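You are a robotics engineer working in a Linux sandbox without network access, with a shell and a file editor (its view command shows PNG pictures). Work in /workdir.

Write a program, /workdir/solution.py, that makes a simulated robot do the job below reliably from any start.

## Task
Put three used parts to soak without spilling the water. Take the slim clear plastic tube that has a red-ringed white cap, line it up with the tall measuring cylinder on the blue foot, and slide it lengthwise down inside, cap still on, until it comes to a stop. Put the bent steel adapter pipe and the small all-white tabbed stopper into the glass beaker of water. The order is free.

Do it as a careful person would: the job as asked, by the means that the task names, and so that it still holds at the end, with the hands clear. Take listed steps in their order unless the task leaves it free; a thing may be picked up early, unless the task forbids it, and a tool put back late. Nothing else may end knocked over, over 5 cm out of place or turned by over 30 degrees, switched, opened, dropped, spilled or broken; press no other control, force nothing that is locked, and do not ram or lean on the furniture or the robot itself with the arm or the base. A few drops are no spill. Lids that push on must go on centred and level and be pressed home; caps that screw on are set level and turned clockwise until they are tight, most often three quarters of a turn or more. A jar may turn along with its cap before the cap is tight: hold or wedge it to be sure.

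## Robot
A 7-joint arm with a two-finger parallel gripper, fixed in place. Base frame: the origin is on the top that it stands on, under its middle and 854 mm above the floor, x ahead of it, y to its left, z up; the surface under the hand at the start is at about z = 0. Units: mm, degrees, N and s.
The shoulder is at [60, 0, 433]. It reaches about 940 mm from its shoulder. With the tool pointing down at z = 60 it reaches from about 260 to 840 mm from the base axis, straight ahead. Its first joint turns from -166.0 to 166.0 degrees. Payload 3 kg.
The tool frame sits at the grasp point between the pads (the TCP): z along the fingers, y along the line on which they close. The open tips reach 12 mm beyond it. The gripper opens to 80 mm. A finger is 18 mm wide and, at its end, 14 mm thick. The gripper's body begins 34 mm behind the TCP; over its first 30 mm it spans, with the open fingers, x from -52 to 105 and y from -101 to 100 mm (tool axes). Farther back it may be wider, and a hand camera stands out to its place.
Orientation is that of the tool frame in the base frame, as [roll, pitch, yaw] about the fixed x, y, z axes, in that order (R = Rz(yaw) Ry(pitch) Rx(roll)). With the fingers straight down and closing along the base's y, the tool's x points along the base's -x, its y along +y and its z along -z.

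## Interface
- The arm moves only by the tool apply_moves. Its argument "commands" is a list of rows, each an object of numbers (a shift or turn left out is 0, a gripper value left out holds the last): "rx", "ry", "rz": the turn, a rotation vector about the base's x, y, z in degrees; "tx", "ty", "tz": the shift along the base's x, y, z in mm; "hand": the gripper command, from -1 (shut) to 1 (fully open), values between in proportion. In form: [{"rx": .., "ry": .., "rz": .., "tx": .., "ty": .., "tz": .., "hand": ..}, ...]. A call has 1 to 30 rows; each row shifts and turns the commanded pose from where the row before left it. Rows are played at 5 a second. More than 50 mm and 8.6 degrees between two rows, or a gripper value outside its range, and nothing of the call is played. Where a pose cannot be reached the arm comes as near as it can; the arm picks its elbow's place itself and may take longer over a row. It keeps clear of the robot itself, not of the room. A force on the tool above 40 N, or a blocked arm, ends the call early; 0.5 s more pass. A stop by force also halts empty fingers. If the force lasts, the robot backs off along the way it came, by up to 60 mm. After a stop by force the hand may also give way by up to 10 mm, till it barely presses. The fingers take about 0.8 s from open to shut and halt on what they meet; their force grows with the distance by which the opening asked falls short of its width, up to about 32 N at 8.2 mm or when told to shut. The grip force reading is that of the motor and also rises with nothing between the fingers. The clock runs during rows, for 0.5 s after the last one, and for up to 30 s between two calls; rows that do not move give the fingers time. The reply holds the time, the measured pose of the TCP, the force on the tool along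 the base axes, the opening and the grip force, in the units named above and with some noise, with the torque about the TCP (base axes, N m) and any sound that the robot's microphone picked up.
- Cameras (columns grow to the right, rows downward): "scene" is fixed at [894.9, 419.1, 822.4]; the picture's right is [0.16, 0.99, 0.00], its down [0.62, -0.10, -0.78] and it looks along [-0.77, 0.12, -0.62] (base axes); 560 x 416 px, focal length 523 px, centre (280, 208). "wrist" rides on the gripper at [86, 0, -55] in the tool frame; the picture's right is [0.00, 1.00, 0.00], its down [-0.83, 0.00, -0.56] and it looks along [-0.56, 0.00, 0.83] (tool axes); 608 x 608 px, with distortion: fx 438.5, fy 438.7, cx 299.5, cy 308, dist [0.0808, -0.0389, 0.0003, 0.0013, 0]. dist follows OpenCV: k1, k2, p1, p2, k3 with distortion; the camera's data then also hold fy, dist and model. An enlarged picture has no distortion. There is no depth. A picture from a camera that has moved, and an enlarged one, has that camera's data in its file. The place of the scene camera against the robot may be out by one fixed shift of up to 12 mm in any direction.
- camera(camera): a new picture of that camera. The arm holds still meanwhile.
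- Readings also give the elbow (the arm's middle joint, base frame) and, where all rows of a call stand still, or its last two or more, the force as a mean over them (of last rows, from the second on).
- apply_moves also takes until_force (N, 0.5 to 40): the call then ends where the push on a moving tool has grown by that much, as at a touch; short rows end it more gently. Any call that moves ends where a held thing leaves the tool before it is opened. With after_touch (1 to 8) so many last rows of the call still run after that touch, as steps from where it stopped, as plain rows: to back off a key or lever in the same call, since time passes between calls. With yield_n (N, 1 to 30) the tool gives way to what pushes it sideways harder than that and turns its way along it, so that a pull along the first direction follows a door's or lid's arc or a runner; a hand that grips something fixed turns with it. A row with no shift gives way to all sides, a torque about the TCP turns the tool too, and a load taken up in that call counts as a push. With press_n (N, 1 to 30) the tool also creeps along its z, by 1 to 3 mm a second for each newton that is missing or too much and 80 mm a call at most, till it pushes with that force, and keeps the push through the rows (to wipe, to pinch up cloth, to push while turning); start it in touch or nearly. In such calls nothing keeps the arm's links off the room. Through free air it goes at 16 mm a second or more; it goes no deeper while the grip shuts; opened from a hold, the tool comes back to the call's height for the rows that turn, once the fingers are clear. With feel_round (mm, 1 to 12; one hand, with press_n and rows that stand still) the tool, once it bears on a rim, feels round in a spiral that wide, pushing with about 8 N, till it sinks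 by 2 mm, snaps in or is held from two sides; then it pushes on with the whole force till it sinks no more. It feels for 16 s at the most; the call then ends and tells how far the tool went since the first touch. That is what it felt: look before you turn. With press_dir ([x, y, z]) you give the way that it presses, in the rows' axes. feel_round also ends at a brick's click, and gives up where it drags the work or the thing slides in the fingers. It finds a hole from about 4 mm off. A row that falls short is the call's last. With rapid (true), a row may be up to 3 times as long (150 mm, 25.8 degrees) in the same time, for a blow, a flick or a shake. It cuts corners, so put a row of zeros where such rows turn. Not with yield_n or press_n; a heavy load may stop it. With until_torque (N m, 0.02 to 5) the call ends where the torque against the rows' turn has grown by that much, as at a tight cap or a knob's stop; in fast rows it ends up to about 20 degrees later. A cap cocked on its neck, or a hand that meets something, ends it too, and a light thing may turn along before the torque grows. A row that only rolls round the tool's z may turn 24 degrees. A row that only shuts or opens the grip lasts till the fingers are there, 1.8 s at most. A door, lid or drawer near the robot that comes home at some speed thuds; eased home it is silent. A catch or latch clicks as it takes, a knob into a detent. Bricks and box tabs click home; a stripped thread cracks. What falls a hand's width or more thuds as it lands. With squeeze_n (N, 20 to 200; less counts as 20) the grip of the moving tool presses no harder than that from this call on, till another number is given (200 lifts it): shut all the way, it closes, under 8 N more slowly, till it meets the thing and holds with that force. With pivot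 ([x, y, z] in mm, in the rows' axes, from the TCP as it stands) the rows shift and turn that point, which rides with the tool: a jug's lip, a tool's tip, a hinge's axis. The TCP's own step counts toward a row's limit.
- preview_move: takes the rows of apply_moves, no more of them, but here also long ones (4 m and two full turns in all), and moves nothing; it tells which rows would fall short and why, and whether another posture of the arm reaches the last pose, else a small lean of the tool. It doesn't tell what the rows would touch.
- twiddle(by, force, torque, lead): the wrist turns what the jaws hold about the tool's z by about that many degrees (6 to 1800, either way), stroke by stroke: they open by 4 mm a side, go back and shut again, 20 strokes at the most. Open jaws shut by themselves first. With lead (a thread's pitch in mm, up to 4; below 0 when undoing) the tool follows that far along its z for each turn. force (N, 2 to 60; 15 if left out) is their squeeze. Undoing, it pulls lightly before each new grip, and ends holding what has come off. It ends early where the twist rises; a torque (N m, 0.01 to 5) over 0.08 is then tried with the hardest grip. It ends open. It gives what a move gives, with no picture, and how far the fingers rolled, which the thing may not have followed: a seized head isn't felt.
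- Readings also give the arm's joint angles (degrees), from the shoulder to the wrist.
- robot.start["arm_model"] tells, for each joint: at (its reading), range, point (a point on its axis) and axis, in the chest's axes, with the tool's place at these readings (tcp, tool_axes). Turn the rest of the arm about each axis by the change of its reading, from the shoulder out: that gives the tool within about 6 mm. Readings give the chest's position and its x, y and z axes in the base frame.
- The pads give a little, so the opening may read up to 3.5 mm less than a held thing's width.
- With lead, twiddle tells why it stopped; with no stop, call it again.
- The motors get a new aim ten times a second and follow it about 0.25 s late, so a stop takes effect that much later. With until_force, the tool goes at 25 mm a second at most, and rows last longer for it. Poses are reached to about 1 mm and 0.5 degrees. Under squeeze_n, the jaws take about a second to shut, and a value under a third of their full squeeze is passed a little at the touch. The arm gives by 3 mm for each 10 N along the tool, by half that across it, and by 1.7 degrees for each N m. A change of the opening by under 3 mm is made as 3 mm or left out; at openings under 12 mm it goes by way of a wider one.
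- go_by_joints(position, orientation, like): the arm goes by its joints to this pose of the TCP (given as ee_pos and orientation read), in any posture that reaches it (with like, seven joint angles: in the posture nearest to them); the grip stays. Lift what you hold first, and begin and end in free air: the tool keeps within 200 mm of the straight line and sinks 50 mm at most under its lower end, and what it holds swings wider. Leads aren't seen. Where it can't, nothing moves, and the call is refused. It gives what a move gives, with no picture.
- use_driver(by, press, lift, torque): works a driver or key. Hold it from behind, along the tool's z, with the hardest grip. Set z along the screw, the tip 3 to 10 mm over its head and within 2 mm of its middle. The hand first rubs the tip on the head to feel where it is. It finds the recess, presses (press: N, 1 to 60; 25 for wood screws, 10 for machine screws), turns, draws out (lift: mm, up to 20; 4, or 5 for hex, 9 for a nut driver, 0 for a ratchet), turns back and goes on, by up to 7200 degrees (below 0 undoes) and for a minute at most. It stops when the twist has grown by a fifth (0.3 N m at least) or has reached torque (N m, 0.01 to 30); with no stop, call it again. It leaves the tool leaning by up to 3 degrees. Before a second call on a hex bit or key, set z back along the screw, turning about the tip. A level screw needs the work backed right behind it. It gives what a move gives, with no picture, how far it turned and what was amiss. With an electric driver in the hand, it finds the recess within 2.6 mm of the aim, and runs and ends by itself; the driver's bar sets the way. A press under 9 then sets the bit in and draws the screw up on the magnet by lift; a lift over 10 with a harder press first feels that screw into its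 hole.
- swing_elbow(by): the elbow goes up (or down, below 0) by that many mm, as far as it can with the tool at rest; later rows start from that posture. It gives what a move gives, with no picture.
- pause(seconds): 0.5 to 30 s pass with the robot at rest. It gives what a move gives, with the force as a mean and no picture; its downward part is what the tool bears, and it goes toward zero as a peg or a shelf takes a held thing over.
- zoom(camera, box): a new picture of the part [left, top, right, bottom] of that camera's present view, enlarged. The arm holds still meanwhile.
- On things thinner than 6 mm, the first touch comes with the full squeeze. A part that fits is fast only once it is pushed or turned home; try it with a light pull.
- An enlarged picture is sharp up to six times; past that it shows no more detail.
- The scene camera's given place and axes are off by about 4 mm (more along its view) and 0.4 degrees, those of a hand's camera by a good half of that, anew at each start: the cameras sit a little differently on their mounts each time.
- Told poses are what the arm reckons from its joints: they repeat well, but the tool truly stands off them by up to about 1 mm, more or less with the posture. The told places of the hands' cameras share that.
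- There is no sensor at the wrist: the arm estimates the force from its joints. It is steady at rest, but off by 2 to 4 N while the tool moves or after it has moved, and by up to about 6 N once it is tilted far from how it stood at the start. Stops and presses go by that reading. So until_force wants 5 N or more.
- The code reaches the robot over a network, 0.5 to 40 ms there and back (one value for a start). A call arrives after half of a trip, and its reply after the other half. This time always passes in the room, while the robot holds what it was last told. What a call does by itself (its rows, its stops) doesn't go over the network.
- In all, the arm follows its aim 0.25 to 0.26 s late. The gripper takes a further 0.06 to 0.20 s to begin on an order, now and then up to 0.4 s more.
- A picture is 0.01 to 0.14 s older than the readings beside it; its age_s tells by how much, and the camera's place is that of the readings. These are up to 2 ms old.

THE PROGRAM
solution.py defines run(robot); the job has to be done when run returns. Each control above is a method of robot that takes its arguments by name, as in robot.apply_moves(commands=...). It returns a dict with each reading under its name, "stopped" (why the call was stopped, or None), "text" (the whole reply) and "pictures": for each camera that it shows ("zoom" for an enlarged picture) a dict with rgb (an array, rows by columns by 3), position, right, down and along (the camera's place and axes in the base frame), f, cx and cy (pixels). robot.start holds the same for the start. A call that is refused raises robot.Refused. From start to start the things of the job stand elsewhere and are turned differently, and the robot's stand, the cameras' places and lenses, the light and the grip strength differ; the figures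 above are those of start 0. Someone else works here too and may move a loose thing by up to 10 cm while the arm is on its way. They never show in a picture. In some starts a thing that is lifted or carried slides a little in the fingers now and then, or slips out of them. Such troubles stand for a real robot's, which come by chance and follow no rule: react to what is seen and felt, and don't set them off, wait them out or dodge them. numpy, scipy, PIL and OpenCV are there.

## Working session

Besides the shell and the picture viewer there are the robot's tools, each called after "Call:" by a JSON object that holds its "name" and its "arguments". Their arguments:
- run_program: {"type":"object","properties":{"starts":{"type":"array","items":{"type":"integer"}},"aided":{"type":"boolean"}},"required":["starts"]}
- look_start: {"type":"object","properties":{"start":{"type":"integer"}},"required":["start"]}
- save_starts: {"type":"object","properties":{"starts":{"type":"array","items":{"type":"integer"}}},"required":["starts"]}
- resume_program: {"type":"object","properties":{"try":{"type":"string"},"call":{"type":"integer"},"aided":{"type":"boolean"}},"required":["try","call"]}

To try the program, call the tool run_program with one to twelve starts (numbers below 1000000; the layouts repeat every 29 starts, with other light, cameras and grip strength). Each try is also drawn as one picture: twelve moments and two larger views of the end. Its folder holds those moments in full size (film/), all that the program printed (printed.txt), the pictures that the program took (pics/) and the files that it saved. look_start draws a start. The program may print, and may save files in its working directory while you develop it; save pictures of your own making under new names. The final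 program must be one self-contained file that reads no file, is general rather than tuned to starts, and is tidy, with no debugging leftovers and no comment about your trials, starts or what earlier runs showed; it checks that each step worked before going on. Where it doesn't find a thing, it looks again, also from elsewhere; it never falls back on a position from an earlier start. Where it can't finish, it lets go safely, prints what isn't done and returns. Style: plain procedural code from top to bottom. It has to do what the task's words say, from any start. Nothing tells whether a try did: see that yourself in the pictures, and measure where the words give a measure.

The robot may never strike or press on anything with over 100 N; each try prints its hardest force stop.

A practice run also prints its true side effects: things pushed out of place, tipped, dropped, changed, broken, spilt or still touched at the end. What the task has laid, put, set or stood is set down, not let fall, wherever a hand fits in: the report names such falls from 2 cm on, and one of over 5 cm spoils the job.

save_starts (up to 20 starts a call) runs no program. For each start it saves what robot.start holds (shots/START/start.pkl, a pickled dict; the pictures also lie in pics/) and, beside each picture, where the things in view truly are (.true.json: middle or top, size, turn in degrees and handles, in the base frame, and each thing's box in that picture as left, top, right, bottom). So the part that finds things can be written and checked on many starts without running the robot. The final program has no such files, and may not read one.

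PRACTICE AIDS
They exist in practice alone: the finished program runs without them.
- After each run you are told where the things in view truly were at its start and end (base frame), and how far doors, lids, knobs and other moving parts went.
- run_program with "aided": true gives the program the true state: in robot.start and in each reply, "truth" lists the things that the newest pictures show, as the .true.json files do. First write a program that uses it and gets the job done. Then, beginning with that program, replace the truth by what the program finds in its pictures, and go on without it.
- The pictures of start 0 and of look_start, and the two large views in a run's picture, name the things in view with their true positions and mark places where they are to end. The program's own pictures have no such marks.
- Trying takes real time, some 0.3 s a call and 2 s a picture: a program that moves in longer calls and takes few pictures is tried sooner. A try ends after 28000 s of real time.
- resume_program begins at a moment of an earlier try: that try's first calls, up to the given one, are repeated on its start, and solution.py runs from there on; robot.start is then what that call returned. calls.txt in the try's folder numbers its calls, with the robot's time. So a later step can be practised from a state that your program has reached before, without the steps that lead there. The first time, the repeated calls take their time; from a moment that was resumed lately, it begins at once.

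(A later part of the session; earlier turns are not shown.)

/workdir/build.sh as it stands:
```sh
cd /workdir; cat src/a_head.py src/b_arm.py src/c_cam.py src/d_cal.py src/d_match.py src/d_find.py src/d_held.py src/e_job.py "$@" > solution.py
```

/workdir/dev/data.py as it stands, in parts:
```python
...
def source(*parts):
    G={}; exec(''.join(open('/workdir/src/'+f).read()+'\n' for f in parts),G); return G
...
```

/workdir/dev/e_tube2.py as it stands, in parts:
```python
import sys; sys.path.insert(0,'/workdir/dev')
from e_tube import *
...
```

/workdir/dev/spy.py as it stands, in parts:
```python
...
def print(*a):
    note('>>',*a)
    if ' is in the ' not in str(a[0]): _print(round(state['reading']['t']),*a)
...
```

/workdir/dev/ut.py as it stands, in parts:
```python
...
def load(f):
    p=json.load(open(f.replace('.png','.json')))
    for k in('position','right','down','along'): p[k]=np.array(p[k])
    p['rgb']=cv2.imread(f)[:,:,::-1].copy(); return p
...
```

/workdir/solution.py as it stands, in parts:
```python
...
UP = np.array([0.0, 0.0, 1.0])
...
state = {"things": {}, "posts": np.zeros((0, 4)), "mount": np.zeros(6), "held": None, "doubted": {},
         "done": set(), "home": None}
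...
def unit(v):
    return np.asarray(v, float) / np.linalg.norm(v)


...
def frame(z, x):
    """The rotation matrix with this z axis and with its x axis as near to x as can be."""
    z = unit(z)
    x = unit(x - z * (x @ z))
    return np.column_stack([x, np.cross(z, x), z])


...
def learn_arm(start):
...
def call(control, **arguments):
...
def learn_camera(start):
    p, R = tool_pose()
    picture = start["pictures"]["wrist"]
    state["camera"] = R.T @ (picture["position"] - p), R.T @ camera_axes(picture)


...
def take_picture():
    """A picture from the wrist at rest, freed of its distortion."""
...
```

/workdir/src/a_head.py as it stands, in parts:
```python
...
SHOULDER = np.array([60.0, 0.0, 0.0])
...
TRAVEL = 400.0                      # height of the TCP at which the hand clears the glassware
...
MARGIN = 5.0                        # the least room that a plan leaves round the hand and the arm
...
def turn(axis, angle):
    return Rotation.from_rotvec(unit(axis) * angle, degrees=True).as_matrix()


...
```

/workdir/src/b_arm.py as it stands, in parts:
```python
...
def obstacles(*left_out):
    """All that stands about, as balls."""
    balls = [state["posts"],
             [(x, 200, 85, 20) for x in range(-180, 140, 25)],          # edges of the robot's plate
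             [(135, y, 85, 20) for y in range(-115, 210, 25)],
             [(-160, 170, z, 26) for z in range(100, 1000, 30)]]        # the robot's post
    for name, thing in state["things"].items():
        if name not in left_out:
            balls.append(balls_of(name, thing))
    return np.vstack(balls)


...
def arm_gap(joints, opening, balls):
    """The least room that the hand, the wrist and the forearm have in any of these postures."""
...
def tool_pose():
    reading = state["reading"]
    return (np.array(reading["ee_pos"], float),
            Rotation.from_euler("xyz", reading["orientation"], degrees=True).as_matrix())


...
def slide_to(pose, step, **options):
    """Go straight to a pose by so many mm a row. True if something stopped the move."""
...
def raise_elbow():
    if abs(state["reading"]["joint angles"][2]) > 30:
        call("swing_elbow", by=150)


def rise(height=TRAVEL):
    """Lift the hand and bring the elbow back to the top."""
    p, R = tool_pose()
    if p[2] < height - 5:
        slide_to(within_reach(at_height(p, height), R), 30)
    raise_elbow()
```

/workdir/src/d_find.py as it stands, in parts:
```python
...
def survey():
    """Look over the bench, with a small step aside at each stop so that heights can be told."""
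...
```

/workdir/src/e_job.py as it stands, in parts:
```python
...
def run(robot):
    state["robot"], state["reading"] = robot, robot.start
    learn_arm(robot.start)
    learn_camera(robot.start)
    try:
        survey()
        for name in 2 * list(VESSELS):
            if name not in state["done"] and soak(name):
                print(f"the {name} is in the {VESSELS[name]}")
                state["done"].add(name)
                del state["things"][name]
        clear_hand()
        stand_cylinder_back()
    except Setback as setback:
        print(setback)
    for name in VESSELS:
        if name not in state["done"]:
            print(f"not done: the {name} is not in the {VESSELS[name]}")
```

Call:
{"name": "run_program", "arguments": {"starts": [217,218,219,220,221,222,223,224,225,226,227,228]}}

```text
start 217: the program ran to its end; ended at 261 s after 197 calls; force stops 0; side effects: none; picture: runs/050_start217/film.png
truly, at the start (base frame, mm): plastic reservoir tube middle [610.0, 92.0, 9.0], turned 180.0 degrees; measuring cylinder middle [571.0, 413.0, 121.0], turned 154.0 degrees; white tabbed stopper middle [444.0, 401.0, 6.0], turned -80.0 degrees; lab beaker middle [336.0, 402.0, 44.0], turned -146.0 degrees; bent steel adapter middle [302.0, 205.0, 5.0], turned 180.0 degrees
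truly, at the end (base frame, mm): plastic reservoir tube middle [570.0, 413.0, 196.0], turned -150.0 degrees; measuring cylinder middle [571.0, 413.0, 121.0], turned 154.0 degrees; white tabbed stopper middle [337.0, 388.0, 33.0], turned 142.0 degrees; lab beaker middle [336.0, 402.0, 44.0], turned -146.0 degrees; bent steel adapter middle [334.0, 404.0, 42.0], turned 21.0 degrees; red-ringed cap middle [570.0, 413.0, 255.0], turned -150.0 degrees
truly, parts that move: front carton flap turns from 0 (shut) to 180 (open) degrees: 104 at the start, 104 to 104 on the way, 104 at the end; back carton flap turns from 0 (shut) to 180 (open) degrees: 104 at the start, 104 to 104 on the way, 104 at the end; valve knob turns from 0 (shut) to 180 (open) degrees: -0 at the start, -0 to -0 on the way, -0 at the end
the stopper is in the beaker
the adapter is in the beaker
the tube is in the cylinder

start 218: the program ran to its end; ended at 345 s after 268 calls; force stops 0; side effects: none; picture: runs/050_start218/film.png
truly, at the start (base frame, mm): plastic reservoir tube middle [331.0, 461.0, 9.0], turned -135.0 degrees; measuring cylinder middle [284.0, 759.0, 121.0], turned 131.0 degrees; white tabbed stopper middle [236.0, 726.0, 6.0], turned -30.0 degrees; lab beaker middle [118.0, 661.0, 44.0], turned -171.0 degrees; bent steel adapter middle [33.0, 324.0, 5.0], turned -135.0 degrees
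truly, at the end (base frame, mm): plastic reservoir tube middle [283.0, 761.0, 196.0], turned -104.0 degrees; measuring cylinder middle [283.0, 759.0, 121.0], turned 132.0 degrees; white tabbed stopper middle [103.0, 677.0, 28.0], turned -36.0 degrees; lab beaker middle [118.0, 661.0, 44.0], turned -171.0 degrees; bent steel adapter middle [118.0, 662.0, 42.0], turned -34.0 degrees; red-ringed cap middle [283.0, 761.0, 255.0], turned -104.0 degrees
truly, parts that move: front carton flap turns from 0 (shut) to 180 (open) degrees: 104 at the start, 104 to 104 on the way, 104 at the end; back carton flap turns from 0 (shut) to 180 (open) degrees: 104 at the start, 104 to 104 on the way, 104 at the end; valve knob turns from 0 (shut) to 180 (open) degrees: -0 at the start, -0 to -0 on the way, -0 at the end
standing the cylinder aside to get at the stopper
the stopper is in the beaker
the adapter is in the beaker
the tube is in the cylinder

start 219: the program ran to its end; ended at 274 s after 199 calls; force stops 0; side effects: none; picture: runs/050_start219/film.png
truly, at the start (base frame, mm): plastic reservoir tube middle [402.0, 461.0, 9.0], turned -135.0 degrees; measuring cylinder middle [136.0, 630.0, 121.0], turned -13.0 degrees; white tabbed stopper middle [57.0, 528.0, 6.0], turned -154.0 degrees; lab beaker middle [279.0, 602.0, 44.0], turned -75.0 degrees; bent steel adapter middle [104.0, 324.0, 5.0], turned -135.0 degrees
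truly, at the end (base frame, mm): plastic reservoir tube middle [136.0, 629.0, 196.0], turned -105.0 degrees; measuring cylinder middle [136.0, 630.0, 121.0], turned -13.0 degrees; lab beaker middle [279.0, 602.0, 44.0], turned -75.0 degrees; bent steel adapter middle [279.0, 600.0, 41.0], turned -70.0 degrees; red-ringed cap middle [136.0, 629.0, 255.0], turned -105.0 degrees
truly, parts that move: front carton flap turns from 0 (shut) to 180 (open) degrees: 104 at the start, 104 to 104 on the way, 104 at the end; back carton flap turns from 0 (shut) to 180 (open) degrees: 104 at the start, 104 to 104 on the way, 104 at the end; valve knob turns from 0 (shut) to 180 (open) degrees: -0 at the start, -0 to -0 on the way, -0 at the end
the stopper is in the beaker
the adapter is in the beaker
the tube is in the cylinder

start 220: the program ran to its end; ended at 379 s after 284 calls; force stops 0; side effects: none; picture: runs/050_start220/film.png
truly, at the start (base frame, mm): plastic reservoir tube middle [610.0, 142.0, 9.0], turned 180.0 degrees; measuring cylinder middle [715.0, 203.0, 121.0], turned -91.0 degrees; white tabbed stopper middle [793.0, 443.0, 6.0], turned -140.0 degrees; lab beaker middle [283.0, 373.0, 44.0], turned 19.0 degrees; bent steel adapter middle [302.0, 255.0, 5.0], turned 180.0 degrees
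truly, at the end (base frame, mm): plastic reservoir tube middle [715.0, 206.0, 196.0], turned -135.0 degrees; measuring cylinder middle [715.0, 203.0, 121.0], turned -91.0 degrees; lab beaker middle [283.0, 373.0, 44.0], turned 19.0 degrees; bent steel adapter middle [280.0, 379.0, 42.0], turned 44.0 degrees; red-ringed cap middle [715.0, 206.0, 255.0], turned -135.0 degrees; front carton flap middle [740.0, -47.0, 314.0], turned to 104.0 degrees (shut 0.0, open 180.0); back carton flap middle [740.0, -113.0, 314.0], turned to 104.0 degrees (shut 0.0, open 180.0); tall carton middle [740.0, -80.0, 150.0], turned 180.0 degrees
truly, parts that move: front carton flap turns from 0 (shut) to 180 (open) degrees: 104 at the start, 104 to 104 on the way, 104 at the end; back carton flap turns from 0 (shut) to 180 (open) degrees: 104 at the start, 104 to 104 on the way, 104 at the end; valve knob turns from 0 (shut) to 180 (open) degrees: -0 at the start, -0 to -0 on the way, -0 at the end
moving the stopper to where it can be taken properly
the stopper is in the beaker
moving the adapter to where it can be taken properly
the adapter is in the beaker
moving the tube to where it can be taken properly
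the tube is in the cylinder

start 221: the program ran to its end; ended at 264 s after 203 calls; force stops 0; side effects: none; picture: runs/050_start221/film.png
truly, at the start (base frame, mm): plastic reservoir tube middle [610.0, 92.0, 9.0], turned 180.0 degrees; measuring cylinder middle [628.0, 233.0, 121.0], turned 2.0 degrees; white tabbed stopper middle [411.0, 296.0, 6.0], turned -156.0 degrees; lab beaker middle [284.0, 376.0, 44.0], turned -54.0 degrees; bent steel adapter middle [302.0, 205.0, 5.0], turned 180.0 degrees
truly, at the end (base frame, mm): plastic reservoir tube middle [627.0, 231.0, 196.0], turned -165.0 degrees; measuring cylinder middle [628.0, 233.0, 121.0], turned 2.0 degrees; lab beaker middle [284.0, 376.0, 44.0], turned -54.0 degrees; bent steel adapter middle [286.0, 375.0, 42.0], turned -2.0 degrees; red-ringed cap middle [627.0, 231.0, 255.0], turned -165.0 degrees
truly, parts that move: front carton flap turns from 0 (shut) to 180 (open) degrees: 104 at the start, 104 to 104 on the way, 104 at the end; back carton flap turns from 0 (shut) to 180 (open) degrees: 104 at the start, 104 to 104 on the way, 104 at the end; valve knob turns from 0 (shut) to 180 (open) degrees: -0 at the start, -0 to -0 on the way, -0 at the end
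the stopper is in the beaker
the adapter is in the beaker
the tube is in the cylinder

start 222: the program ran to its end; ended at 291 s after 217 calls; force stops 0; side effects: none; picture: runs/050_start222/film.png
truly, at the start (base frame, mm): plastic reservoir tube middle [402.0, 461.0, 9.0], turned -135.0 degrees; measuring cylinder middle [332.0, 648.0, 121.0], turned 158.0 degrees; white tabbed stopper middle [147.0, 374.0, 6.0], turned -26.0 degrees; lab beaker middle [6.0, 481.0, 44.0], turned -137.0 degrees; bent steel adapter middle [104.0, 324.0, 5.0], turned -135.0 degrees
truly, at the end (base frame, mm): plastic reservoir tube middle [333.0, 650.0, 196.0], turned -149.0 degrees; measuring cylinder middle [332.0, 648.0, 121.0], turned 158.0 degrees; lab beaker middle [6.0, 481.0, 44.0], turned -137.0 degrees; bent steel adapter middle [3.0, 482.0, 42.0], turned 53.0 degrees; red-ringed cap middle [333.0, 650.0, 255.0], turned -149.0 degrees; front carton flap middle [627.0, 420.0, 314.0], turned to 104.0 degrees (shut 0.0, open 180.0)
truly, parts that move: front carton flap turns from 0 (shut) to 180 (open) degrees: 104 at the start, 104 to 104 on the way, 104 at the end; back carton flap turns from 0 (shut) to 180 (open) degrees: 104 at the start, 104 to 104 on the way, 104 at the end; valve knob turns from 0 (shut) to 180 (open) degrees: -0 at the start, -0 to -0 on the way, -0 at the end
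the stopper is not seen where it was; looking again
the stopper is in the beaker
the adapter is in the beaker
the tube has slid by 35 mm in the fingers
the tube has slid by 4 mm in the fingers
the tube is in the cylinder

start 223: the program ran to its end; ended at 301 s after 233 calls; force stops 1, the hardest at 40 N; side effects: none; picture: runs/050_start223/film.png
truly, at the start (base frame, mm): plastic reservoir tube middle [366.0, 497.0, 9.0], turned -135.0 degrees; measuring cylinder middle [247.0, 758.0, 121.0], turned 155.0 degrees; white tabbed stopper middle [88.0, 589.0, 6.0], turned -3.0 degrees; lab beaker middle [206.0, 483.0, 44.0], turned 37.0 degrees; bent steel adapter middle [68.0, 359.0, 5.0], turned -135.0 degrees
truly, at the end (base frame, mm): plastic reservoir tube middle [248.0, 757.0, 196.0], turned -90.0 degrees; measuring cylinder middle [247.0, 758.0, 121.0], turned 155.0 degrees; white tabbed stopper middle [213.0, 470.0, 33.0], turned -4.0 degrees; lab beaker middle [206.0, 483.0, 44.0], turned 37.0 degrees; bent steel adapter middle [204.0, 486.0, 41.0], turned 46.0 degrees; red-ringed cap middle [248.0, 757.0, 255.0], turned -90.0 degrees
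truly, parts that move: front carton flap turns from 0 (shut) to 180 (open) degrees: 104 at the start, 104 to 104 on the way, 104 at the end; back carton flap turns from 0 (shut) to 180 (open) degrees: 104 at the start, 104 to 104 on the way, 104 at the end; valve knob turns from 0 (shut) to 180 (open) degrees: -0 at the start, -0 to -0 on the way, -0 at the end
the stopper is in the beaker
the adapter is in the beaker
moving the tube to where it can be taken properly
the tube is in the cylinder

start 224: the program ran to its end; ended at 267 s after 205 calls; force stops 0; side effects: none; picture: runs/050_start224/film.png
truly, at the start (base frame, mm): plastic reservoir tube middle [331.0, 461.0, 9.0], turned -135.0 degrees; measuring cylinder middle [319.0, 717.0, 121.0], turned -135.0 degrees; white tabbed stopper middle [113.0, 557.0, 6.0], turned -68.0 degrees; lab beaker middle [16.0, 519.0, 44.0], turned -28.0 degrees; bent steel adapter middle [33.0, 324.0, 5.0], turned -135.0 degrees
truly, at the end (base frame, mm): plastic reservoir tube middle [320.0, 716.0, 196.0], turned -104.0 degrees; measuring cylinder middle [319.0, 717.0, 121.0], turned -135.0 degrees; lab beaker middle [16.0, 519.0, 44.0], turned -29.0 degrees; bent steel adapter middle [17.0, 522.0, 42.0], turned 23.0 degrees; red-ringed cap middle [320.0, 716.0, 255.0], turned -104.0 degrees; front carton flap middle [556.0, 420.0, 314.0], turned to 104.0 degrees (shut 0.0, open 180.0)
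truly, parts that move: front carton flap turns from 0 (shut) to 180 (open) degrees: 104 at the start, 104 to 104 on the way, 104 at the end; back carton flap turns from 0 (shut) to 180 (open) degrees: 104 at the start, 104 to 104 on the way, 104 at the end; valve knob turns from 0 (shut) to 180 (open) degrees: -0 at the start, -0 to -0 on the way, -0 at the end
the stopper is in the beaker
the adapter is in the beaker
the tube has slid by 31 mm in the fingers
the tube is in the cylinder

start 225: the program ran to its end; ended at 296 s after 216 calls; force stops 0; side effects: none; picture: runs/050_start225/film.png
truly, at the start (base frame, mm): plastic reservoir tube middle [366.0, 497.0, 9.0], turned -135.0 degrees; measuring cylinder middle [368.0, 817.0, 121.0], turned -5.0 degrees; white tabbed stopper middle [239.0, 822.0, 6.0], turned 138.0 degrees; lab beaker middle [-6.0, 533.0, 44.0], turned 3.0 degrees; bent steel adapter middle [68.0, 359.0, 5.0], turned -135.0 degrees; front carton flap middle [591.0, 455.0, 314.0], turned to 104.0 degrees (shut 0.0, open 180.0); back carton flap middle [639.0, 408.0, 314.0], turned to 104.0 degrees (shut 0.0, open 180.0)
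truly, at the end (base frame, mm): plastic reservoir tube middle [369.0, 817.0, 196.0], turned -165.0 degrees; measuring cylinder middle [368.0, 818.0, 121.0], turned -5.0 degrees; lab beaker middle [-6.0, 533.0, 44.0], turned 3.0 degrees; bent steel adapter middle [-5.0, 535.0, 42.0], turned 22.0 degrees; red-ringed cap middle [369.0, 817.0, 255.0], turned -165.0 degrees; front carton flap middle [591.0, 455.0, 314.0], turned to 104.0 degrees (shut 0.0, open 180.0)
truly, parts that move: front carton flap turns from 0 (shut) to 180 (open) degrees: 104 at the start, 104 to 104 on the way, 104 at the end; back carton flap turns from 0 (shut) to 180 (open) degrees: 104 at the start, 104 to 104 on the way, 104 at the end; valve knob turns from 0 (shut) to 180 (open) degrees: -0 at the start, -0 to -0 on the way, -0 at the end
the stopper is in the beaker
the adapter is in the beaker
the tube is in the cylinder

start 226: the program ran to its end; ended at 0 s after 0 calls; force stops 0; side effects: none; picture: runs/050_start226/film.png
truly, at the start (base frame, mm): plastic reservoir tube middle [331.0, 461.0, 9.0], turned -135.0 degrees; measuring cylinder middle [393.0, 774.0, 121.0], turned -173.0 degrees; white tabbed stopper middle [384.0, 569.0, 6.0], turned 37.0 degrees; lab beaker middle [-1.0, 568.0, 44.0], turned -7.0 degrees; bent steel adapter middle [33.0, 324.0, 5.0], turned -135.0 degrees
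truly, at the end (base frame, mm): plastic reservoir tube middle [331.0, 461.0, 9.0], turned -135.0 degrees; measuring cylinder middle [393.0, 774.0, 121.0], turned -173.0 degrees; white tabbed stopper middle [384.0, 569.0, 6.0], turned 37.0 degrees; lab beaker middle [-1.0, 568.0, 44.0], turned -7.0 degrees; bent steel adapter middle [33.0, 324.0, 5.0], turned -135.0 degrees
there is no way to look over the bench
not done: the stopper is not in the beaker
not done: the adapter is not in the beaker
not done: the tube is not in the cylinder

start 227: the program ran to its end; ended at 269 s after 206 calls; force stops 0; side effects: none; picture: runs/050_start227/film.png
truly, at the start (base frame, mm): plastic reservoir tube middle [610.0, 92.0, 9.0], turned 180.0 degrees; measuring cylinder middle [709.0, 347.0, 121.0], turned -91.0 degrees; white tabbed stopper middle [370.0, 280.0, 6.0], turned -64.0 degrees; lab beaker middle [285.0, 387.0, 44.0], turned -86.0 degrees; bent steel adapter middle [302.0, 205.0, 5.0], turned 180.0 degrees; front carton flap middle [740.0, -97.0, 314.0], turned to 104.0 degrees (shut 0.0, open 180.0); back carton flap middle [740.0, -163.0, 314.0], turned to 104.0 degrees (shut 0.0, open 180.0)
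truly, at the end (base frame, mm): plastic reservoir tube middle [708.0, 347.0, 196.0], turned 179.0 degrees; measuring cylinder middle [709.0, 347.0, 121.0], turned -91.0 degrees; white tabbed stopper middle [298.0, 372.0, 33.0], turned -86.0 degrees; lab beaker middle [285.0, 387.0, 44.0], turned -86.0 degrees; bent steel adapter middle [283.0, 388.0, 42.0], turned 61.0 degrees; red-ringed cap middle [708.0, 347.0, 255.0], turned 179.0 degrees
truly, parts that move: front carton flap turns from 0 (shut) to 180 (open) degrees: 104 at the start, 104 to 104 on the way, 104 at the end; back carton flap turns from 0 (shut) to 180 (open) degrees: 104 at the start, 104 to 104 on the way, 104 at the end; valve knob turns from 0 (shut) to 180 (open) degrees: -0 at the start, -0 to -0 on the way, -0 at the end
the stopper is in the beaker
the adapter is in the beaker
the tube is in the cylinder

start 228: the program ran to its end; ended at 264 s after 205 calls; force stops 0; side effects: none; picture: runs/050_start228/film.png
truly, at the start (base frame, mm): plastic reservoir tube middle [366.0, 497.0, 9.0], turned -135.0 degrees; measuring cylinder middle [368.0, 832.0, 121.0], turned 16.0 degrees; white tabbed stopper middle [337.0, 689.0, 6.0], turned -134.0 degrees; lab beaker middle [179.0, 481.0, 44.0], turned -125.0 degrees; bent steel adapter middle [68.0, 359.0, 5.0], turned -135.0 degrees
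truly, at the end (base frame, mm): plastic reservoir tube middle [367.0, 835.0, 196.0], turned -135.0 degrees; measuring cylinder middle [368.0, 832.0, 121.0], turned 16.0 degrees; lab beaker middle [179.0, 481.0, 44.0], turned -125.0 degrees; bent steel adapter middle [174.0, 482.0, 42.0], turned 63.0 degrees; red-ringed cap middle [367.0, 835.0, 255.0], turned -135.0 degrees; front carton flap middle [591.0, 455.0, 314.0], turned to 104.0 degrees (shut 0.0, open 180.0)
truly, parts that move: front carton flap turns from 0 (shut) to 180 (open) degrees: 104 at the start, 104 to 104 on the way, 104 at the end; back carton flap turns from 0 (shut) to 180 (open) degrees: 104 at the start, 104 to 104 on the way, 104 at the end; valve knob turns from 0 (shut) to 180 (open) degrees: -0 at the start, -0 to -0 on the way, -0 at the end
the stopper is in the beaker
the adapter is in the beaker
the tube is in the cylinder
```

Call:
{"name": "save_starts", "arguments": {"starts": [226]}}

```text
shots/226: start.pkl, pics/000_scene.true.json, pics/000_wrist.true.json
```

```bash
cd /workdir && cat > dev/t_start.py <<'E'
import sys; sys.path.insert(0,'/workdir/dev')
from data import *
G=source('a_head.py','b_arm.py','c_cam.py','d_cal.py','d_match.py','d_find.py','d_held.py','e_job.py'); st=G['state']
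for k in sorted(map(int,os.listdir('/workdir/shots'))) if len(sys.argv)<2 else map(int,sys.argv[1:]):
    s=pickle.load(open(f'/workdir/shots/{k}/start.pkl','rb')); st['reading']=s; G['learn_arm'](s); G['learn_camera'](s)
    q=np.array([s['joint angles']])
    print(k,s['ee_pos'],s['orientation'],s['joint angles'],'gap',round(G['arm_gap'](q,80,G['obstacles']()),1), 'at-diff',np.abs(st['arm']['at']-q[0]).max().round(1))
E
sed -i 's/^import sys;/import sys,os;/' dev/t_start.py; sleep 20; python dev/t_start.py 226 23 0 1 2 3 4 5 6 7 8
```

```text
226 [-151.2, 381.6, 567.0] [-180.0, 0.0, 180.0] [52.1, -40.0, 48.9, 120.2, 29.0, 88.8, 92.8] gap -39.0 at-diff 0.0
23 [-99.8, 474.4, 521.7] [179.9, 0.0, -179.9] [68.9, -13.9, 36.1, 117.5, 8.5, 73.9, 101.7] gap 6.7 at-diff 0.0
0 [333.9, 296.1, 556.3] [-180.0, 0.0, -180.0] [48.5, -28.3, -1.0, 128.5, -0.5, 79.8, 47.7] gap 60.0 at-diff 0.0
1 [248.7, 392.0, 556.8] [180.0, 0.0, -179.9] [101.2, -26.9, -30.0, 123.4, -13.2, 80.6, 76.1] gap 60.0 at-diff 0.1
2 [321.5, 373.7, 520.4] [-179.9, -0.1, 180.0] [64.3, -18.9, -8.2, 125.4, -2.7, 73.5, 57.4] gap 60.0 at-diff 0.1
3 [357.4, 210.3, 545.3] [-179.9, -0.1, -179.9] [39.4, -35.5, -3.2, 135.5, -1.9, 80.0, 37.1] gap 60.0 at-diff 0.1
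4 [342.6, 380.6, 472.5] [-179.9, 0.0, 179.9] [75.2, -15.3, -20.1, 128.1, -5.7, 66.5, 58.1] gap 60.0 at-diff 0.0
5 [492.8, 200.9, 498.6] [179.9, 0.0, 179.9] [21.8, -14.6, 2.9, 124.7, 0.8, 69.9, 24.4] gap 60.0 at-diff 0.0
6 [108.8, 530.5, 551.2] [-180.0, 0.0, -180.0] [78.4, -5.5, 6.0, 107.2, 0.6, 78.3, 84.3] gap 60.0 at-diff 0.0
7 [-73.6, 456.7, 511.2] [179.9, -0.1, -180.0] [64.5, -19.4, 37.0, 123.1, 12.1, 73.0, 96.3] gap 3.5 at-diff 0.0
8 [531.1, 51.3, 471.5] [-180.0, 0.0, 179.9] [3.5, -14.4, 2.6, 128.4, 0.7, 65.9, 5.7] gap 60.0 at-diff 0.0
```

```bash
cd /workdir && cat > dev/t_start2.py <<'E'
import sys,os; sys.path.insert(0,'/workdir/dev')
from data import *
G=source('a_head.py','b_arm.py','c_cam.py','d_cal.py','d_match.py','d_find.py','d_held.py','e_job.py'); st=G['state']
s=pickle.load(open(f'/workdir/shots/226/start.pkl','rb')); st['reading']=s; G['learn_arm'](s); G['learn_camera'](s)
q=np.array([s['joint angles']]); p,R,points,axes=G['forward'](q); balls=G['obstacles']()
print('elbow',s['elbow'],points[0].round())
elbow, wrist, side = points[:, 3], points[:, 5], axes[:, 5]
links = [(p - 185 * R[:, :, 2], 50), (p - 215 * R[:, :, 2], 52), (wrist - 15 * side, 56)]
links += [(wrist + share * (elbow - wrist) + offset * side, radius) for share, offset, radius in ((0, 75, 56), (0.15, 75, 50), (0.3, 65, 48), (0.45, 35, 62), (0.65, 0, 62), (1, 0, 75))]
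for c,r in links:
    room=np.linalg.norm(c[:,None]-balls[:,:3],axis=2)-balls[:,3]-r; print(c.round(),r,room.min().round(),balls[room.argmin()])
sc=s['pictures']['scene']; print({k:v for k,v in sc.items() if k!='rgb'})
im=sc['rgb'].copy()
A=np.column_stack([sc['right'],sc['down'],sc['along']])
im=cv2.resize(im,None,fx=2,fy=2,interpolation=cv2.INTER_CUBIC)
for b in balls:
    l=(b[:3]-sc['position'])@A
    if l[2]>10: cv2.circle(im,tuple((2*(sc['f']*l[:2]/l[2]+(sc['cx'],sc['cy']))).astype(int).tolist()),int(2*sc['f']*b[3]/l[2]),(255,0,0),1)
cv2.imwrite('/tmp/m.png',im[...,::-1])
E
python dev/t_start2.py; python dev/t_start.py | awk '{print $1,$2,$3,$4,$(NF-2)}' | tr '\n' ';'
```

```text
elbow [-88.0, -89.0, 709.8] [[  60.   -0.  433.]
 [  60.   -0.  433.]
 [ -65. -160.  675.]
 [ -88.  -89.  710.]
 [-147.  294.  774.]
 [-147.  294.  774.]
 [-151.  382.  667.]]
[[-151.  382.  752.]] 50 136.0 [-160.  170.  760.   26.]
[[-151.  382.  782.]] 52 134.0 [-160.  170.  790.   26.]
[[-132.  294.  774.]] 56 46.0 [-160.  170.  760.   26.]
[[-222.  290.  774.]] 56 54.0 [-160.  170.  760.   26.]
[[-213.  233.  765.]] 50 6.0 [-160.  170.  760.   26.]
[[-194.  176.  755.]] 48 -39.0 [-160.  170.  760.   26.]
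[[-155.  120.  745.]] 62 -35.0 [-160.  170.  760.   26.]
[[-109.   45.  732.]] 62 47.0 [-160.  170.  730.   26.]
[[-88. -89. 710.]] 75 168.0 [-160.  170.  700.   26.]
{'position': array([ 702.4, 1061.8,  728.6]), 'right': array([-0.73,  0.69,  0.  ]), 'down': array([ 0.35,  0.37, -0.86]), 'along': array([-0.59, -0.63, -0.5 ]), 'f': 424.7, 'cx': 280.0, 'cy': 208.0, 'age_s': 0.121}
0 [333.9, 296.1, 556.3] 60.0;1 [248.7, 392.0, 556.8] 60.0;2 [321.5, 373.7, 520.4] 60.0;3 [357.4, 210.3, 545.3] 60.0;4 [342.6, 380.6, 472.5] 60.0;5 [492.8, 200.9, 498.6] 60.0;6 [108.8, 530.5, 551.2] 60.0;7 [-73.6, 456.7, 511.2] 3.5;8 [531.1, 51.3, 471.5] 60.0;9 [213.2, 360.4, 497.5] 60.0;10 [-59.7, 481.7, 460.9] 18.1;11 [498.1, 49.9, 530.5] 60.0;12 [357.9, 264.6, 555.1] 60.0;13 [194.9, 485.7, 485.6] 60.0;14 [181.4, 435.3, 482.7] 60.0;15 [294.2, 346.7, 565.8] 60.0;16 [332.8, 381.6, 463.4] 60.0;17 [430.3, 225.8, 514.3] 60.0;18 [357.3, 297.8, 519.7] 60.0;19 [-112.3, 472.2, 554.1] 4.0;20 [194.9, 366.7, 484.3] 60.0;21 [246.5, 319.5, 473.5] 60.0;22 [-95.2, 454.9, 556.1] 0.8;23 [-99.8, 474.4, 521.7] 6.7;24 [386.8, 21.0, 564.8] 60.0;25 [385.7, 258.1, 485.1] 60.0;26 [287.2, 258.2, 561.7] 37.5;27 [440.1, 247.8, 477.4] 60.0;28 [-62.3, 377.7, 501.1] -2.0;29 [262.9, 332.9, 495.3] 60.0;30 [123.7, 373.3, 508.4] 60.0;31 [146.7, 453.8, 473.6] 60.0;32 [414.5, 164.7, 486.1] 60.0;33 [351.0, 325.4, 478.1] 60.0;34 [438.3, 30.0, 502.3] 60.0;35 [405.5, 198.8, 494.1] 60.0;36 [-65.9, 480.9, 469.4] 14.0;37 [406.2, 76.9, 555.9] 60.0;38 [310.6, 464.4, 517.9] 60.0;39 [212.7, 358.7, 515.1] 60.0;122 [226.4, 423.5, 470.4] 60.0;226 [-151.2, 381.6, 567.0] -39.0;
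```

View /tmp/m.png

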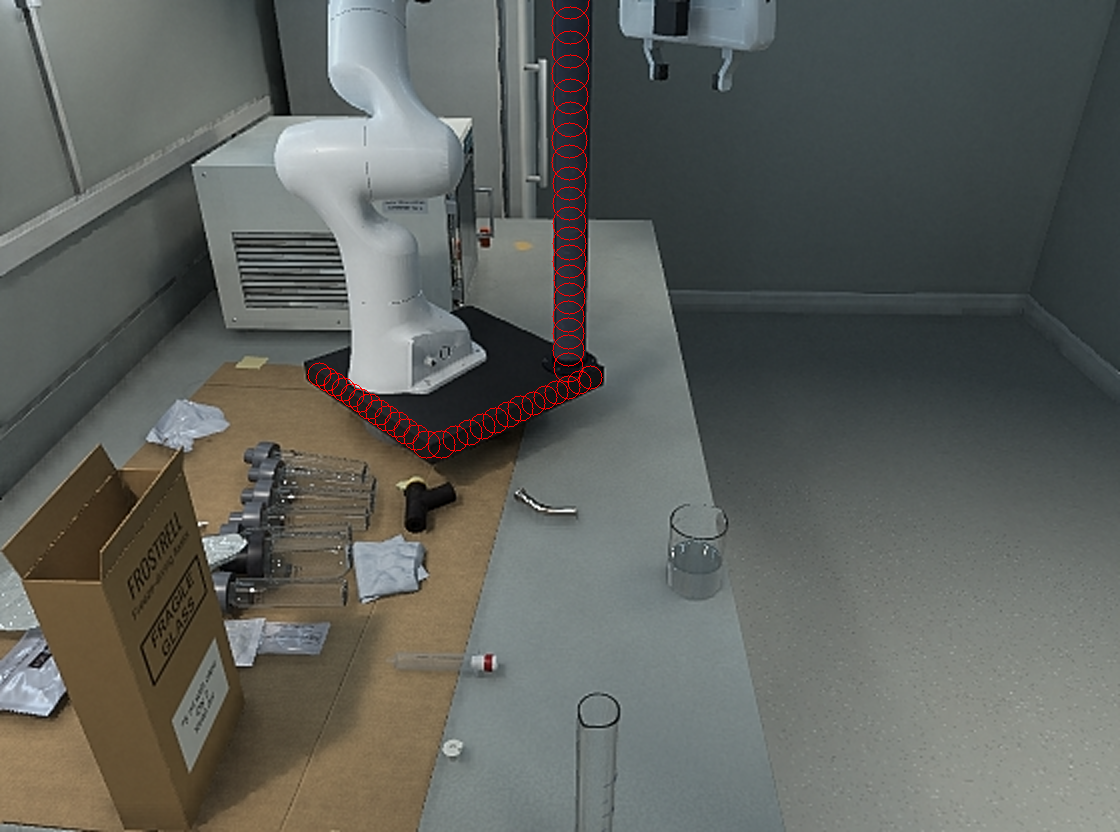

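```bash
cd /workdir && cat > dev/t_post.py <<'E'
import sys,os; sys.path.insert(0,'/workdir/dev')
from data import *
import json
best=[]
zs=np.arange(100,1200,10.); P=np.column_stack([0*zs-160,0*zs+170,zs])
for f in glob.glob('/workdir/shots/*/pics/000_scene.json')+glob.glob('/workdir/runs/05*/pics/*_wrist.json')+glob.glob('/workdir/runs/04[6-9]*/pics/000_scene.json')+glob.glob('/workdir/runs/05*/pics/000_scene.json'):
    if 'true' in f: continue
    c=json.load(open(f)); A=np.column_stack([c['right'],c['down'],c['along']]); l=(P-c['position'])@A
    uv=c['f']*l[:,:2]/l[:,2:]+(c['cx'],c['cy']); ok=(l[:,2]>10)&(uv>8).all(1)&(uv<2*np.array([c['cx'],c['cy']])-8).all(1)
    if ok.any(): best.append((zs[ok].max(),f,uv,ok))
best.sort(key=lambda b:-b[0]); print([(b[0],b[1][9:]) for b in best[:6]])
tiles=[]
for z,f,uv,ok in best[:3]:
    im=cv2.imread(f.replace('.json','.png'))
    for zz,p in zip(zs[ok][::5],uv[ok][::5]): cv2.putText(im,f'- {zz:.0f}',(int(p[0])+8,int(p[1])+3),0,0.35,(0,255,255))
    tiles.append(cv2.resize(im,(560,416)))
cv2.imwrite('/tmp/m.png',np.hstack(tiles))
E
python dev/t_post.py
```

```text
[(np.float64(670.0), 'runs/050_start221/pics/154_wrist.json'), (np.float64(620.0), 'shots/226/pics/000_scene.json'), (np.float64(620.0), 'runs/050_start226/pics/000_scene.json'), (np.float64(600.0), 'shots/38/pics/000_scene.json'), (np.float64(590.0), 'runs/050_start217/pics/150_wrist.json'), (np.float64(590.0), 'runs/050_start221/pics/158_wrist.json')]
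```

View /tmp/m.png

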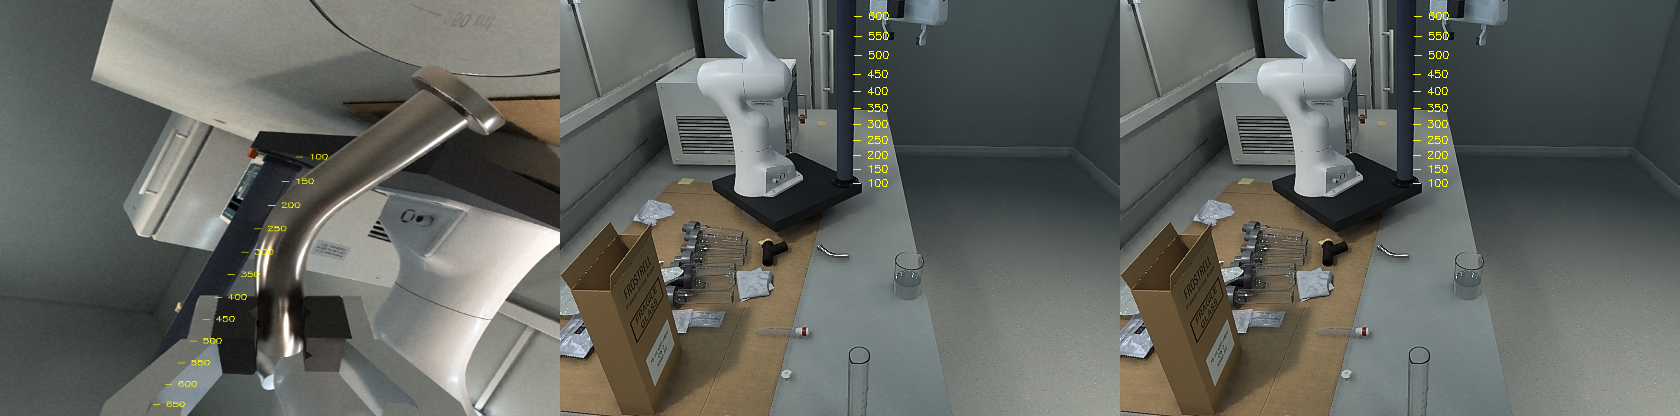

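```bash
cd /workdir && cp solution.py old/solution_0606.py && cat > dev/x5.py <<'E'

def run(robot):
    state["robot"], state["reading"] = robot, robot.start
    learn_arm(robot.start); learn_camera(robot.start)
    for eye in ([330,480,760],[380,430,800],[300,380,800]):
        for roll in (1,-1):
            eye=np.array(eye,float); sight=unit(np.array([-160,170,700])-eye)
            axes=frame(sight,roll*np.cross(sight,UP)); R=axes@state["camera"][1].T
            try:
                call("go_by_joints",position=(eye-R@state["camera"][0]).tolist(),orientation=Rotation.from_matrix(R).as_euler('xyz',degrees=True).tolist())
                take_picture(); print('ok',eye,roll); return
            except Setback as e: print(e)
E
bash build.sh dev/x5.py
```

```text
(no output)
```

Call:
{"name": "run_program", "arguments": {"starts": [2], "aided": true}}

```text
start 2: the program ran to its end; ended at 6 s after 8 calls; force stops 0; side effects: none; picture: runs/052_start2/film.png
truly, at the start (base frame, mm): plastic reservoir tube middle [331.0, 532.0, 9.0], turned -135.0 degrees; measuring cylinder middle [370.0, 688.0, 121.0], turned -56.0 degrees; white tabbed stopper middle [208.0, 721.0, 6.0], turned -150.0 degrees; lab beaker middle [27.0, 678.0, 44.0], turned 113.0 degrees; bent steel adapter middle [33.0, 394.0, 5.0], turned -135.0 degrees; front carton flap middle [556.0, 490.0, 314.0], turned to 104.0 degrees (shut 0.0, open 180.0); back carton flap middle [603.0, 443.0, 314.0], turned to 104.0 degrees (shut 0.0, open 180.0)
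truly, at the end (base frame, mm): plastic reservoir tube middle [331.0, 532.0, 9.0], turned -135.0 degrees; measuring cylinder middle [370.0, 688.0, 121.0], turned -56.0 degrees; white tabbed stopper middle [208.0, 721.0, 6.0], turned -150.0 degrees; lab beaker middle [27.0, 678.0, 44.0], turned 113.0 degrees; bent steel adapter middle [33.0, 394.0, 5.0], turned -135.0 degrees
truly, parts that move: front carton flap turns from 0 (shut) to 180 (open) degrees: 104 at the start, 104 to 104 on the way, 104 at the end; back carton flap turns from 0 (shut) to 180 (open) degrees: 104 at the start, 104 to 104 on the way, 104 at the end
go_by_joints was refused: it found no way there; nothing moved
go_by_joints was refused: it found no way there; nothing moved
go_by_joints was refused: it found no way there; nothing moved
go_by_joints was refused: it found no way there; nothing moved
go_by_joints was refused: it found no way there; nothing moved
ok [300. 380. 800.] -1
```

```bash
cd /workdir && python - <<'E'
import glob,json,cv2,numpy as np
f=sorted(glob.glob('runs/052_start2/pics/*_wrist.json'))[-1]
c=json.load(open(f)); zs=np.arange(100,1300,50.); P=np.column_stack([0*zs-160,0*zs+170,zs])
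A=np.column_stack([c['right'],c['down'],c['along']]); l=(P-c['position'])@A
uv=c['f']*l[:,:2]/l[:,2:]+(c['cx'],c['cy']); im=cv2.imread(f.replace('.json','.png'))
for zz,p in zip(zs,uv): cv2.putText(im,f'- {zz:.0f}',(int(p[0])+25,int(p[1])+3),0,0.4,(0,255,255))
cv2.imwrite('/tmp/m.png',im)
E
```

```text
(no output)
```

View /tmp/m.png

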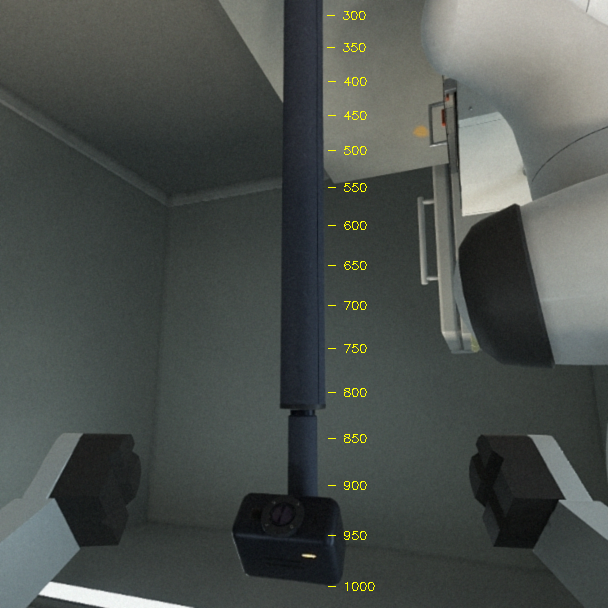

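```bash
cd /workdir && python - <<'E'
def sub(f,a,b):
    s=open(f).read(); assert s.count(a)==1,(f,a,s.count(a)); open(f,'w').write(s.replace(a,b))
sub('src/b_arm.py',"# the robot's post","# the robot's mast")
sub('src/b_arm.py','''def rise(height=TRAVEL):''','''def leave_mast():
    """If the arm stands close by the robot's mast, swing it round towards the front."""
    if arm_gap(np.array([state["reading"]["joint angles"]]), 80, obstacles()) < 2 * MARGIN:
        p, R = tool_pose()
        spin = turn(UP, -30)
        slide_to((SHOULDER + spin @ (p - SHOULDER), spin @ R), 15)
        raise_elbow()


def rise(height=TRAVEL):''')
sub('src/e_job.py','''        survey()
''','''        leave_mast()
        survey()
''')
E
bash build.sh dev/spy.py
```

```text
(no output)
```

Call:
{"name": "run_program", "arguments": {"starts": [226,223], "aided": true}}

```text
start 226: the program ran to its end; ended at 4 s after 2 calls; force stops 0; side effects: none; picture: runs/053_start226/film.png
truly, at the start (base frame, mm): plastic reservoir tube middle [331.0, 461.0, 9.0], turned -135.0 degrees; measuring cylinder middle [393.0, 774.0, 121.0], turned -173.0 degrees; white tabbed stopper middle [384.0, 569.0, 6.0], turned 37.0 degrees; lab beaker middle [-1.0, 568.0, 44.0], turned -7.0 degrees; bent steel adapter middle [33.0, 324.0, 5.0], turned -135.0 degrees
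truly, at the end (base frame, mm): plastic reservoir tube middle [331.0, 461.0, 9.0], turned -135.0 degrees; measuring cylinder middle [393.0, 774.0, 121.0], turned -173.0 degrees; white tabbed stopper middle [384.0, 569.0, 6.0], turned 37.0 degrees; lab beaker middle [-1.0, 568.0, 44.0], turned -7.0 degrees; bent steel adapter middle [33.0, 324.0, 5.0], turned -135.0 degrees
4 there is no way to look over the bench
4 not done: the stopper is not in the beaker
4 not done: the adapter is not in the beaker
4 not done: the tube is not in the cylinder

start 223: the program ran to its end; ended at 295 s after 229 calls; force stops 0; side effects: none; picture: runs/053_start223/film.png
truly, at the start (base frame, mm): plastic reservoir tube middle [366.0, 497.0, 9.0], turned -135.0 degrees; measuring cylinder middle [247.0, 758.0, 121.0], turned 155.0 degrees; white tabbed stopper middle [88.0, 589.0, 6.0], turned -3.0 degrees; lab beaker middle [206.0, 483.0, 44.0], turned 37.0 degrees; bent steel adapter middle [68.0, 359.0, 5.0], turned -135.0 degrees
truly, at the end (base frame, mm): plastic reservoir tube middle [247.0, 758.0, 196.0], turned -89.0 degrees; measuring cylinder middle [247.0, 758.0, 121.0], turned 155.0 degrees; white tabbed stopper middle [218.0, 474.0, 33.0], turned -167.0 degrees; lab beaker middle [206.0, 483.0, 44.0], turned 37.0 degrees; bent steel adapter middle [204.0, 486.0, 42.0], turned 69.0 degrees; red-ringed cap middle [247.0, 758.0, 255.0], turned -89.0 degrees
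truly, parts that move: front carton flap turns from 0 (shut) to 180 (open) degrees: 104 at the start, 104 to 104 on the way, 104 at the end; back carton flap turns from 0 (shut) to 180 (open) degrees: 104 at the start, 104 to 104 on the way, 104 at the end; valve knob turns from 0 (shut) to 180 (open) degrees: -0 at the start, -0 to -0 on the way, -0 at the end
187 moving the tube to where it can be taken properly
```

Call:
{"name": "save_starts", "arguments": {"starts": [5000,5001,5002,5003,5004,5005,5006,5007,5008,5009,5010,5011,5012,5013,5014,5015,5016,5017,5018,5019]}}

```text
shots/5000: start.pkl, pics/000_scene.true.json, pics/000_wrist.true.json
shots/5001: start.pkl, pics/000_scene.true.json, pics/000_wrist.true.json
shots/5002: start.pkl, pics/000_scene.true.json, pics/000_wrist.true.json
shots/5003: start.pkl, pics/000_scene.true.json, pics/000_wrist.true.json
shots/5004: start.pkl, pics/000_scene.true.json, pics/000_wrist.true.json
shots/5005: start.pkl, pics/000_scene.true.json, pics/000_wrist.true.json
shots/5006: start.pkl, pics/000_scene.true.json, pics/000_wrist.true.json
shots/5007: start.pkl, pics/000_scene.true.json, pics/000_wrist.true.json
shots/5008: start.pkl, pics/000_scene.true.json, pics/000_wrist.true.json
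shots/5009: start.pkl, pics/000_scene.true.json, pics/000_wrist.true.json
shots/5010: start.pkl, pics/000_scene.true.json, pics/000_wrist.true.json
shots/5011: start.pkl, pics/000_scene.true.json, pics/000_wrist.true.json
shots/5012: start.pkl, pics/000_scene.true.json, pics/000_wrist.true.json
shots/5013: start.pkl, pics/000_scene.true.json, pics/000_wrist.true.json
shots/5014: start.pkl, pics/000_scene.true.json, pics/000_wrist.true.json
shots/5015: start.pkl, pics/000_scene.true.json, pics/000_wrist.true.json
shots/5016: start.pkl, pics/000_scene.true.json, pics/000_wrist.true.json
shots/5017: start.pkl, pics/000_scene.true.json, pics/000_wrist.true.json
shots/5018: start.pkl, pics/000_scene.true.json, pics/000_wrist.true.json
shots/5019: start.pkl, pics/000_scene.true.json, pics/000_wrist.true.json
```

Call:
{"name": "save_starts", "arguments": {"starts": [5020,5021,5022,5023,5024,5025,5026,5027,5028,5029,5030,5031,5032,5033,5034,5035,5036,5037,5038,5039]}}

```text
shots/5020: start.pkl, pics/000_scene.true.json, pics/000_wrist.true.json
shots/5021: start.pkl, pics/000_scene.true.json, pics/000_wrist.true.json
shots/5022: start.pkl, pics/000_scene.true.json, pics/000_wrist.true.json
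shots/5023: start.pkl, pics/000_scene.true.json, pics/000_wrist.true.json
shots/5024: start.pkl, pics/000_scene.true.json, pics/000_wrist.true.json
shots/5025: start.pkl, pics/000_scene.true.json, pics/000_wrist.true.json
shots/5026: start.pkl, pics/000_scene.true.json, pics/000_wrist.true.json
shots/5027: start.pkl, pics/000_scene.true.json, pics/000_wrist.true.json
shots/5028: start.pkl, pics/000_scene.true.json, pics/000_wrist.true.json
shots/5029: start.pkl, pics/000_scene.true.json, pics/000_wrist.true.json
shots/5030: start.pkl, pics/000_scene.true.json, pics/000_wrist.true.json
shots/5031: start.pkl, pics/000_scene.true.json, pics/000_wrist.true.json
shots/5032: start.pkl, pics/000_scene.true.json, pics/000_wrist.true.json
shots/5033: start.pkl, pics/000_scene.true.json, pics/000_wrist.true.json
shots/5034: start.pkl, pics/000_scene.true.json, pics/000_wrist.true.json
shots/5035: start.pkl, pics/000_scene.true.json, pics/000_wrist.true.json
shots/5036: start.pkl, pics/000_scene.true.json, pics/000_wrist.true.json
shots/5037: start.pkl, pics/000_scene.true.json, pics/000_wrist.true.json
shots/5038: start.pkl, pics/000_scene.true.json, pics/000_wrist.true.json
shots/5039: start.pkl, pics/000_scene.true.json, pics/000_wrist.true.json
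```

```bash
cd /workdir && cat runs/053_start226/notes.txt runs/053_start226/calls.txt; python dev/t_start.py $(seq 5000 5039) | awk '{print $1,$2,$3,$4,$(NF-2)}' | awk '$NF<25' ; cat > dev/x6.py <<'E'

def run(robot):
    state["robot"], state["reading"] = robot, robot.start
    learn_arm(robot.start); learn_camera(robot.start)
    def rep(tag):
        r=state["reading"]; print(tag,r['ee_pos'],r['joint angles'],r['elbow'],r['ft_force'],r.get('stopped'),'gap',round(arm_gap(np.array([r["joint angles"]]),80,obstacles())),r.get('text','')[:160])
    rep('start')
    for i in range(3):
        p, R = tool_pose(); spin = turn(UP, -12)
        slide_to((SHOULDER + spin @ (p - SHOULDER), spin @ R), 15); rep('swing')
    call("swing_elbow", by=150); rep('elbow')
E
bash build.sh dev/x6.py
```

```text
4 plan none
4 plan none
4 plan none
4 plan none
4 plan none
4 >> there is no way to look over the bench
4 >> not done: the stopper is not in the beaker
4 >> not done: the adapter is not in the beaker
4 >> not done: the tube is not in the cylinder
1 3.5 s apply_moves
2 4.3 s swing_elbow
5014 [-35.1, 401.7, 504.8] 6.1
5019 [-151.6, 381.4, 566.6] -39.0
5023 [-64.4, 423.6, 469.5] -2.2
5024 [-80.0, 420.5, 552.0] -1.8
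5038 [-93.4, 476.4, 518.1] 0.3
```

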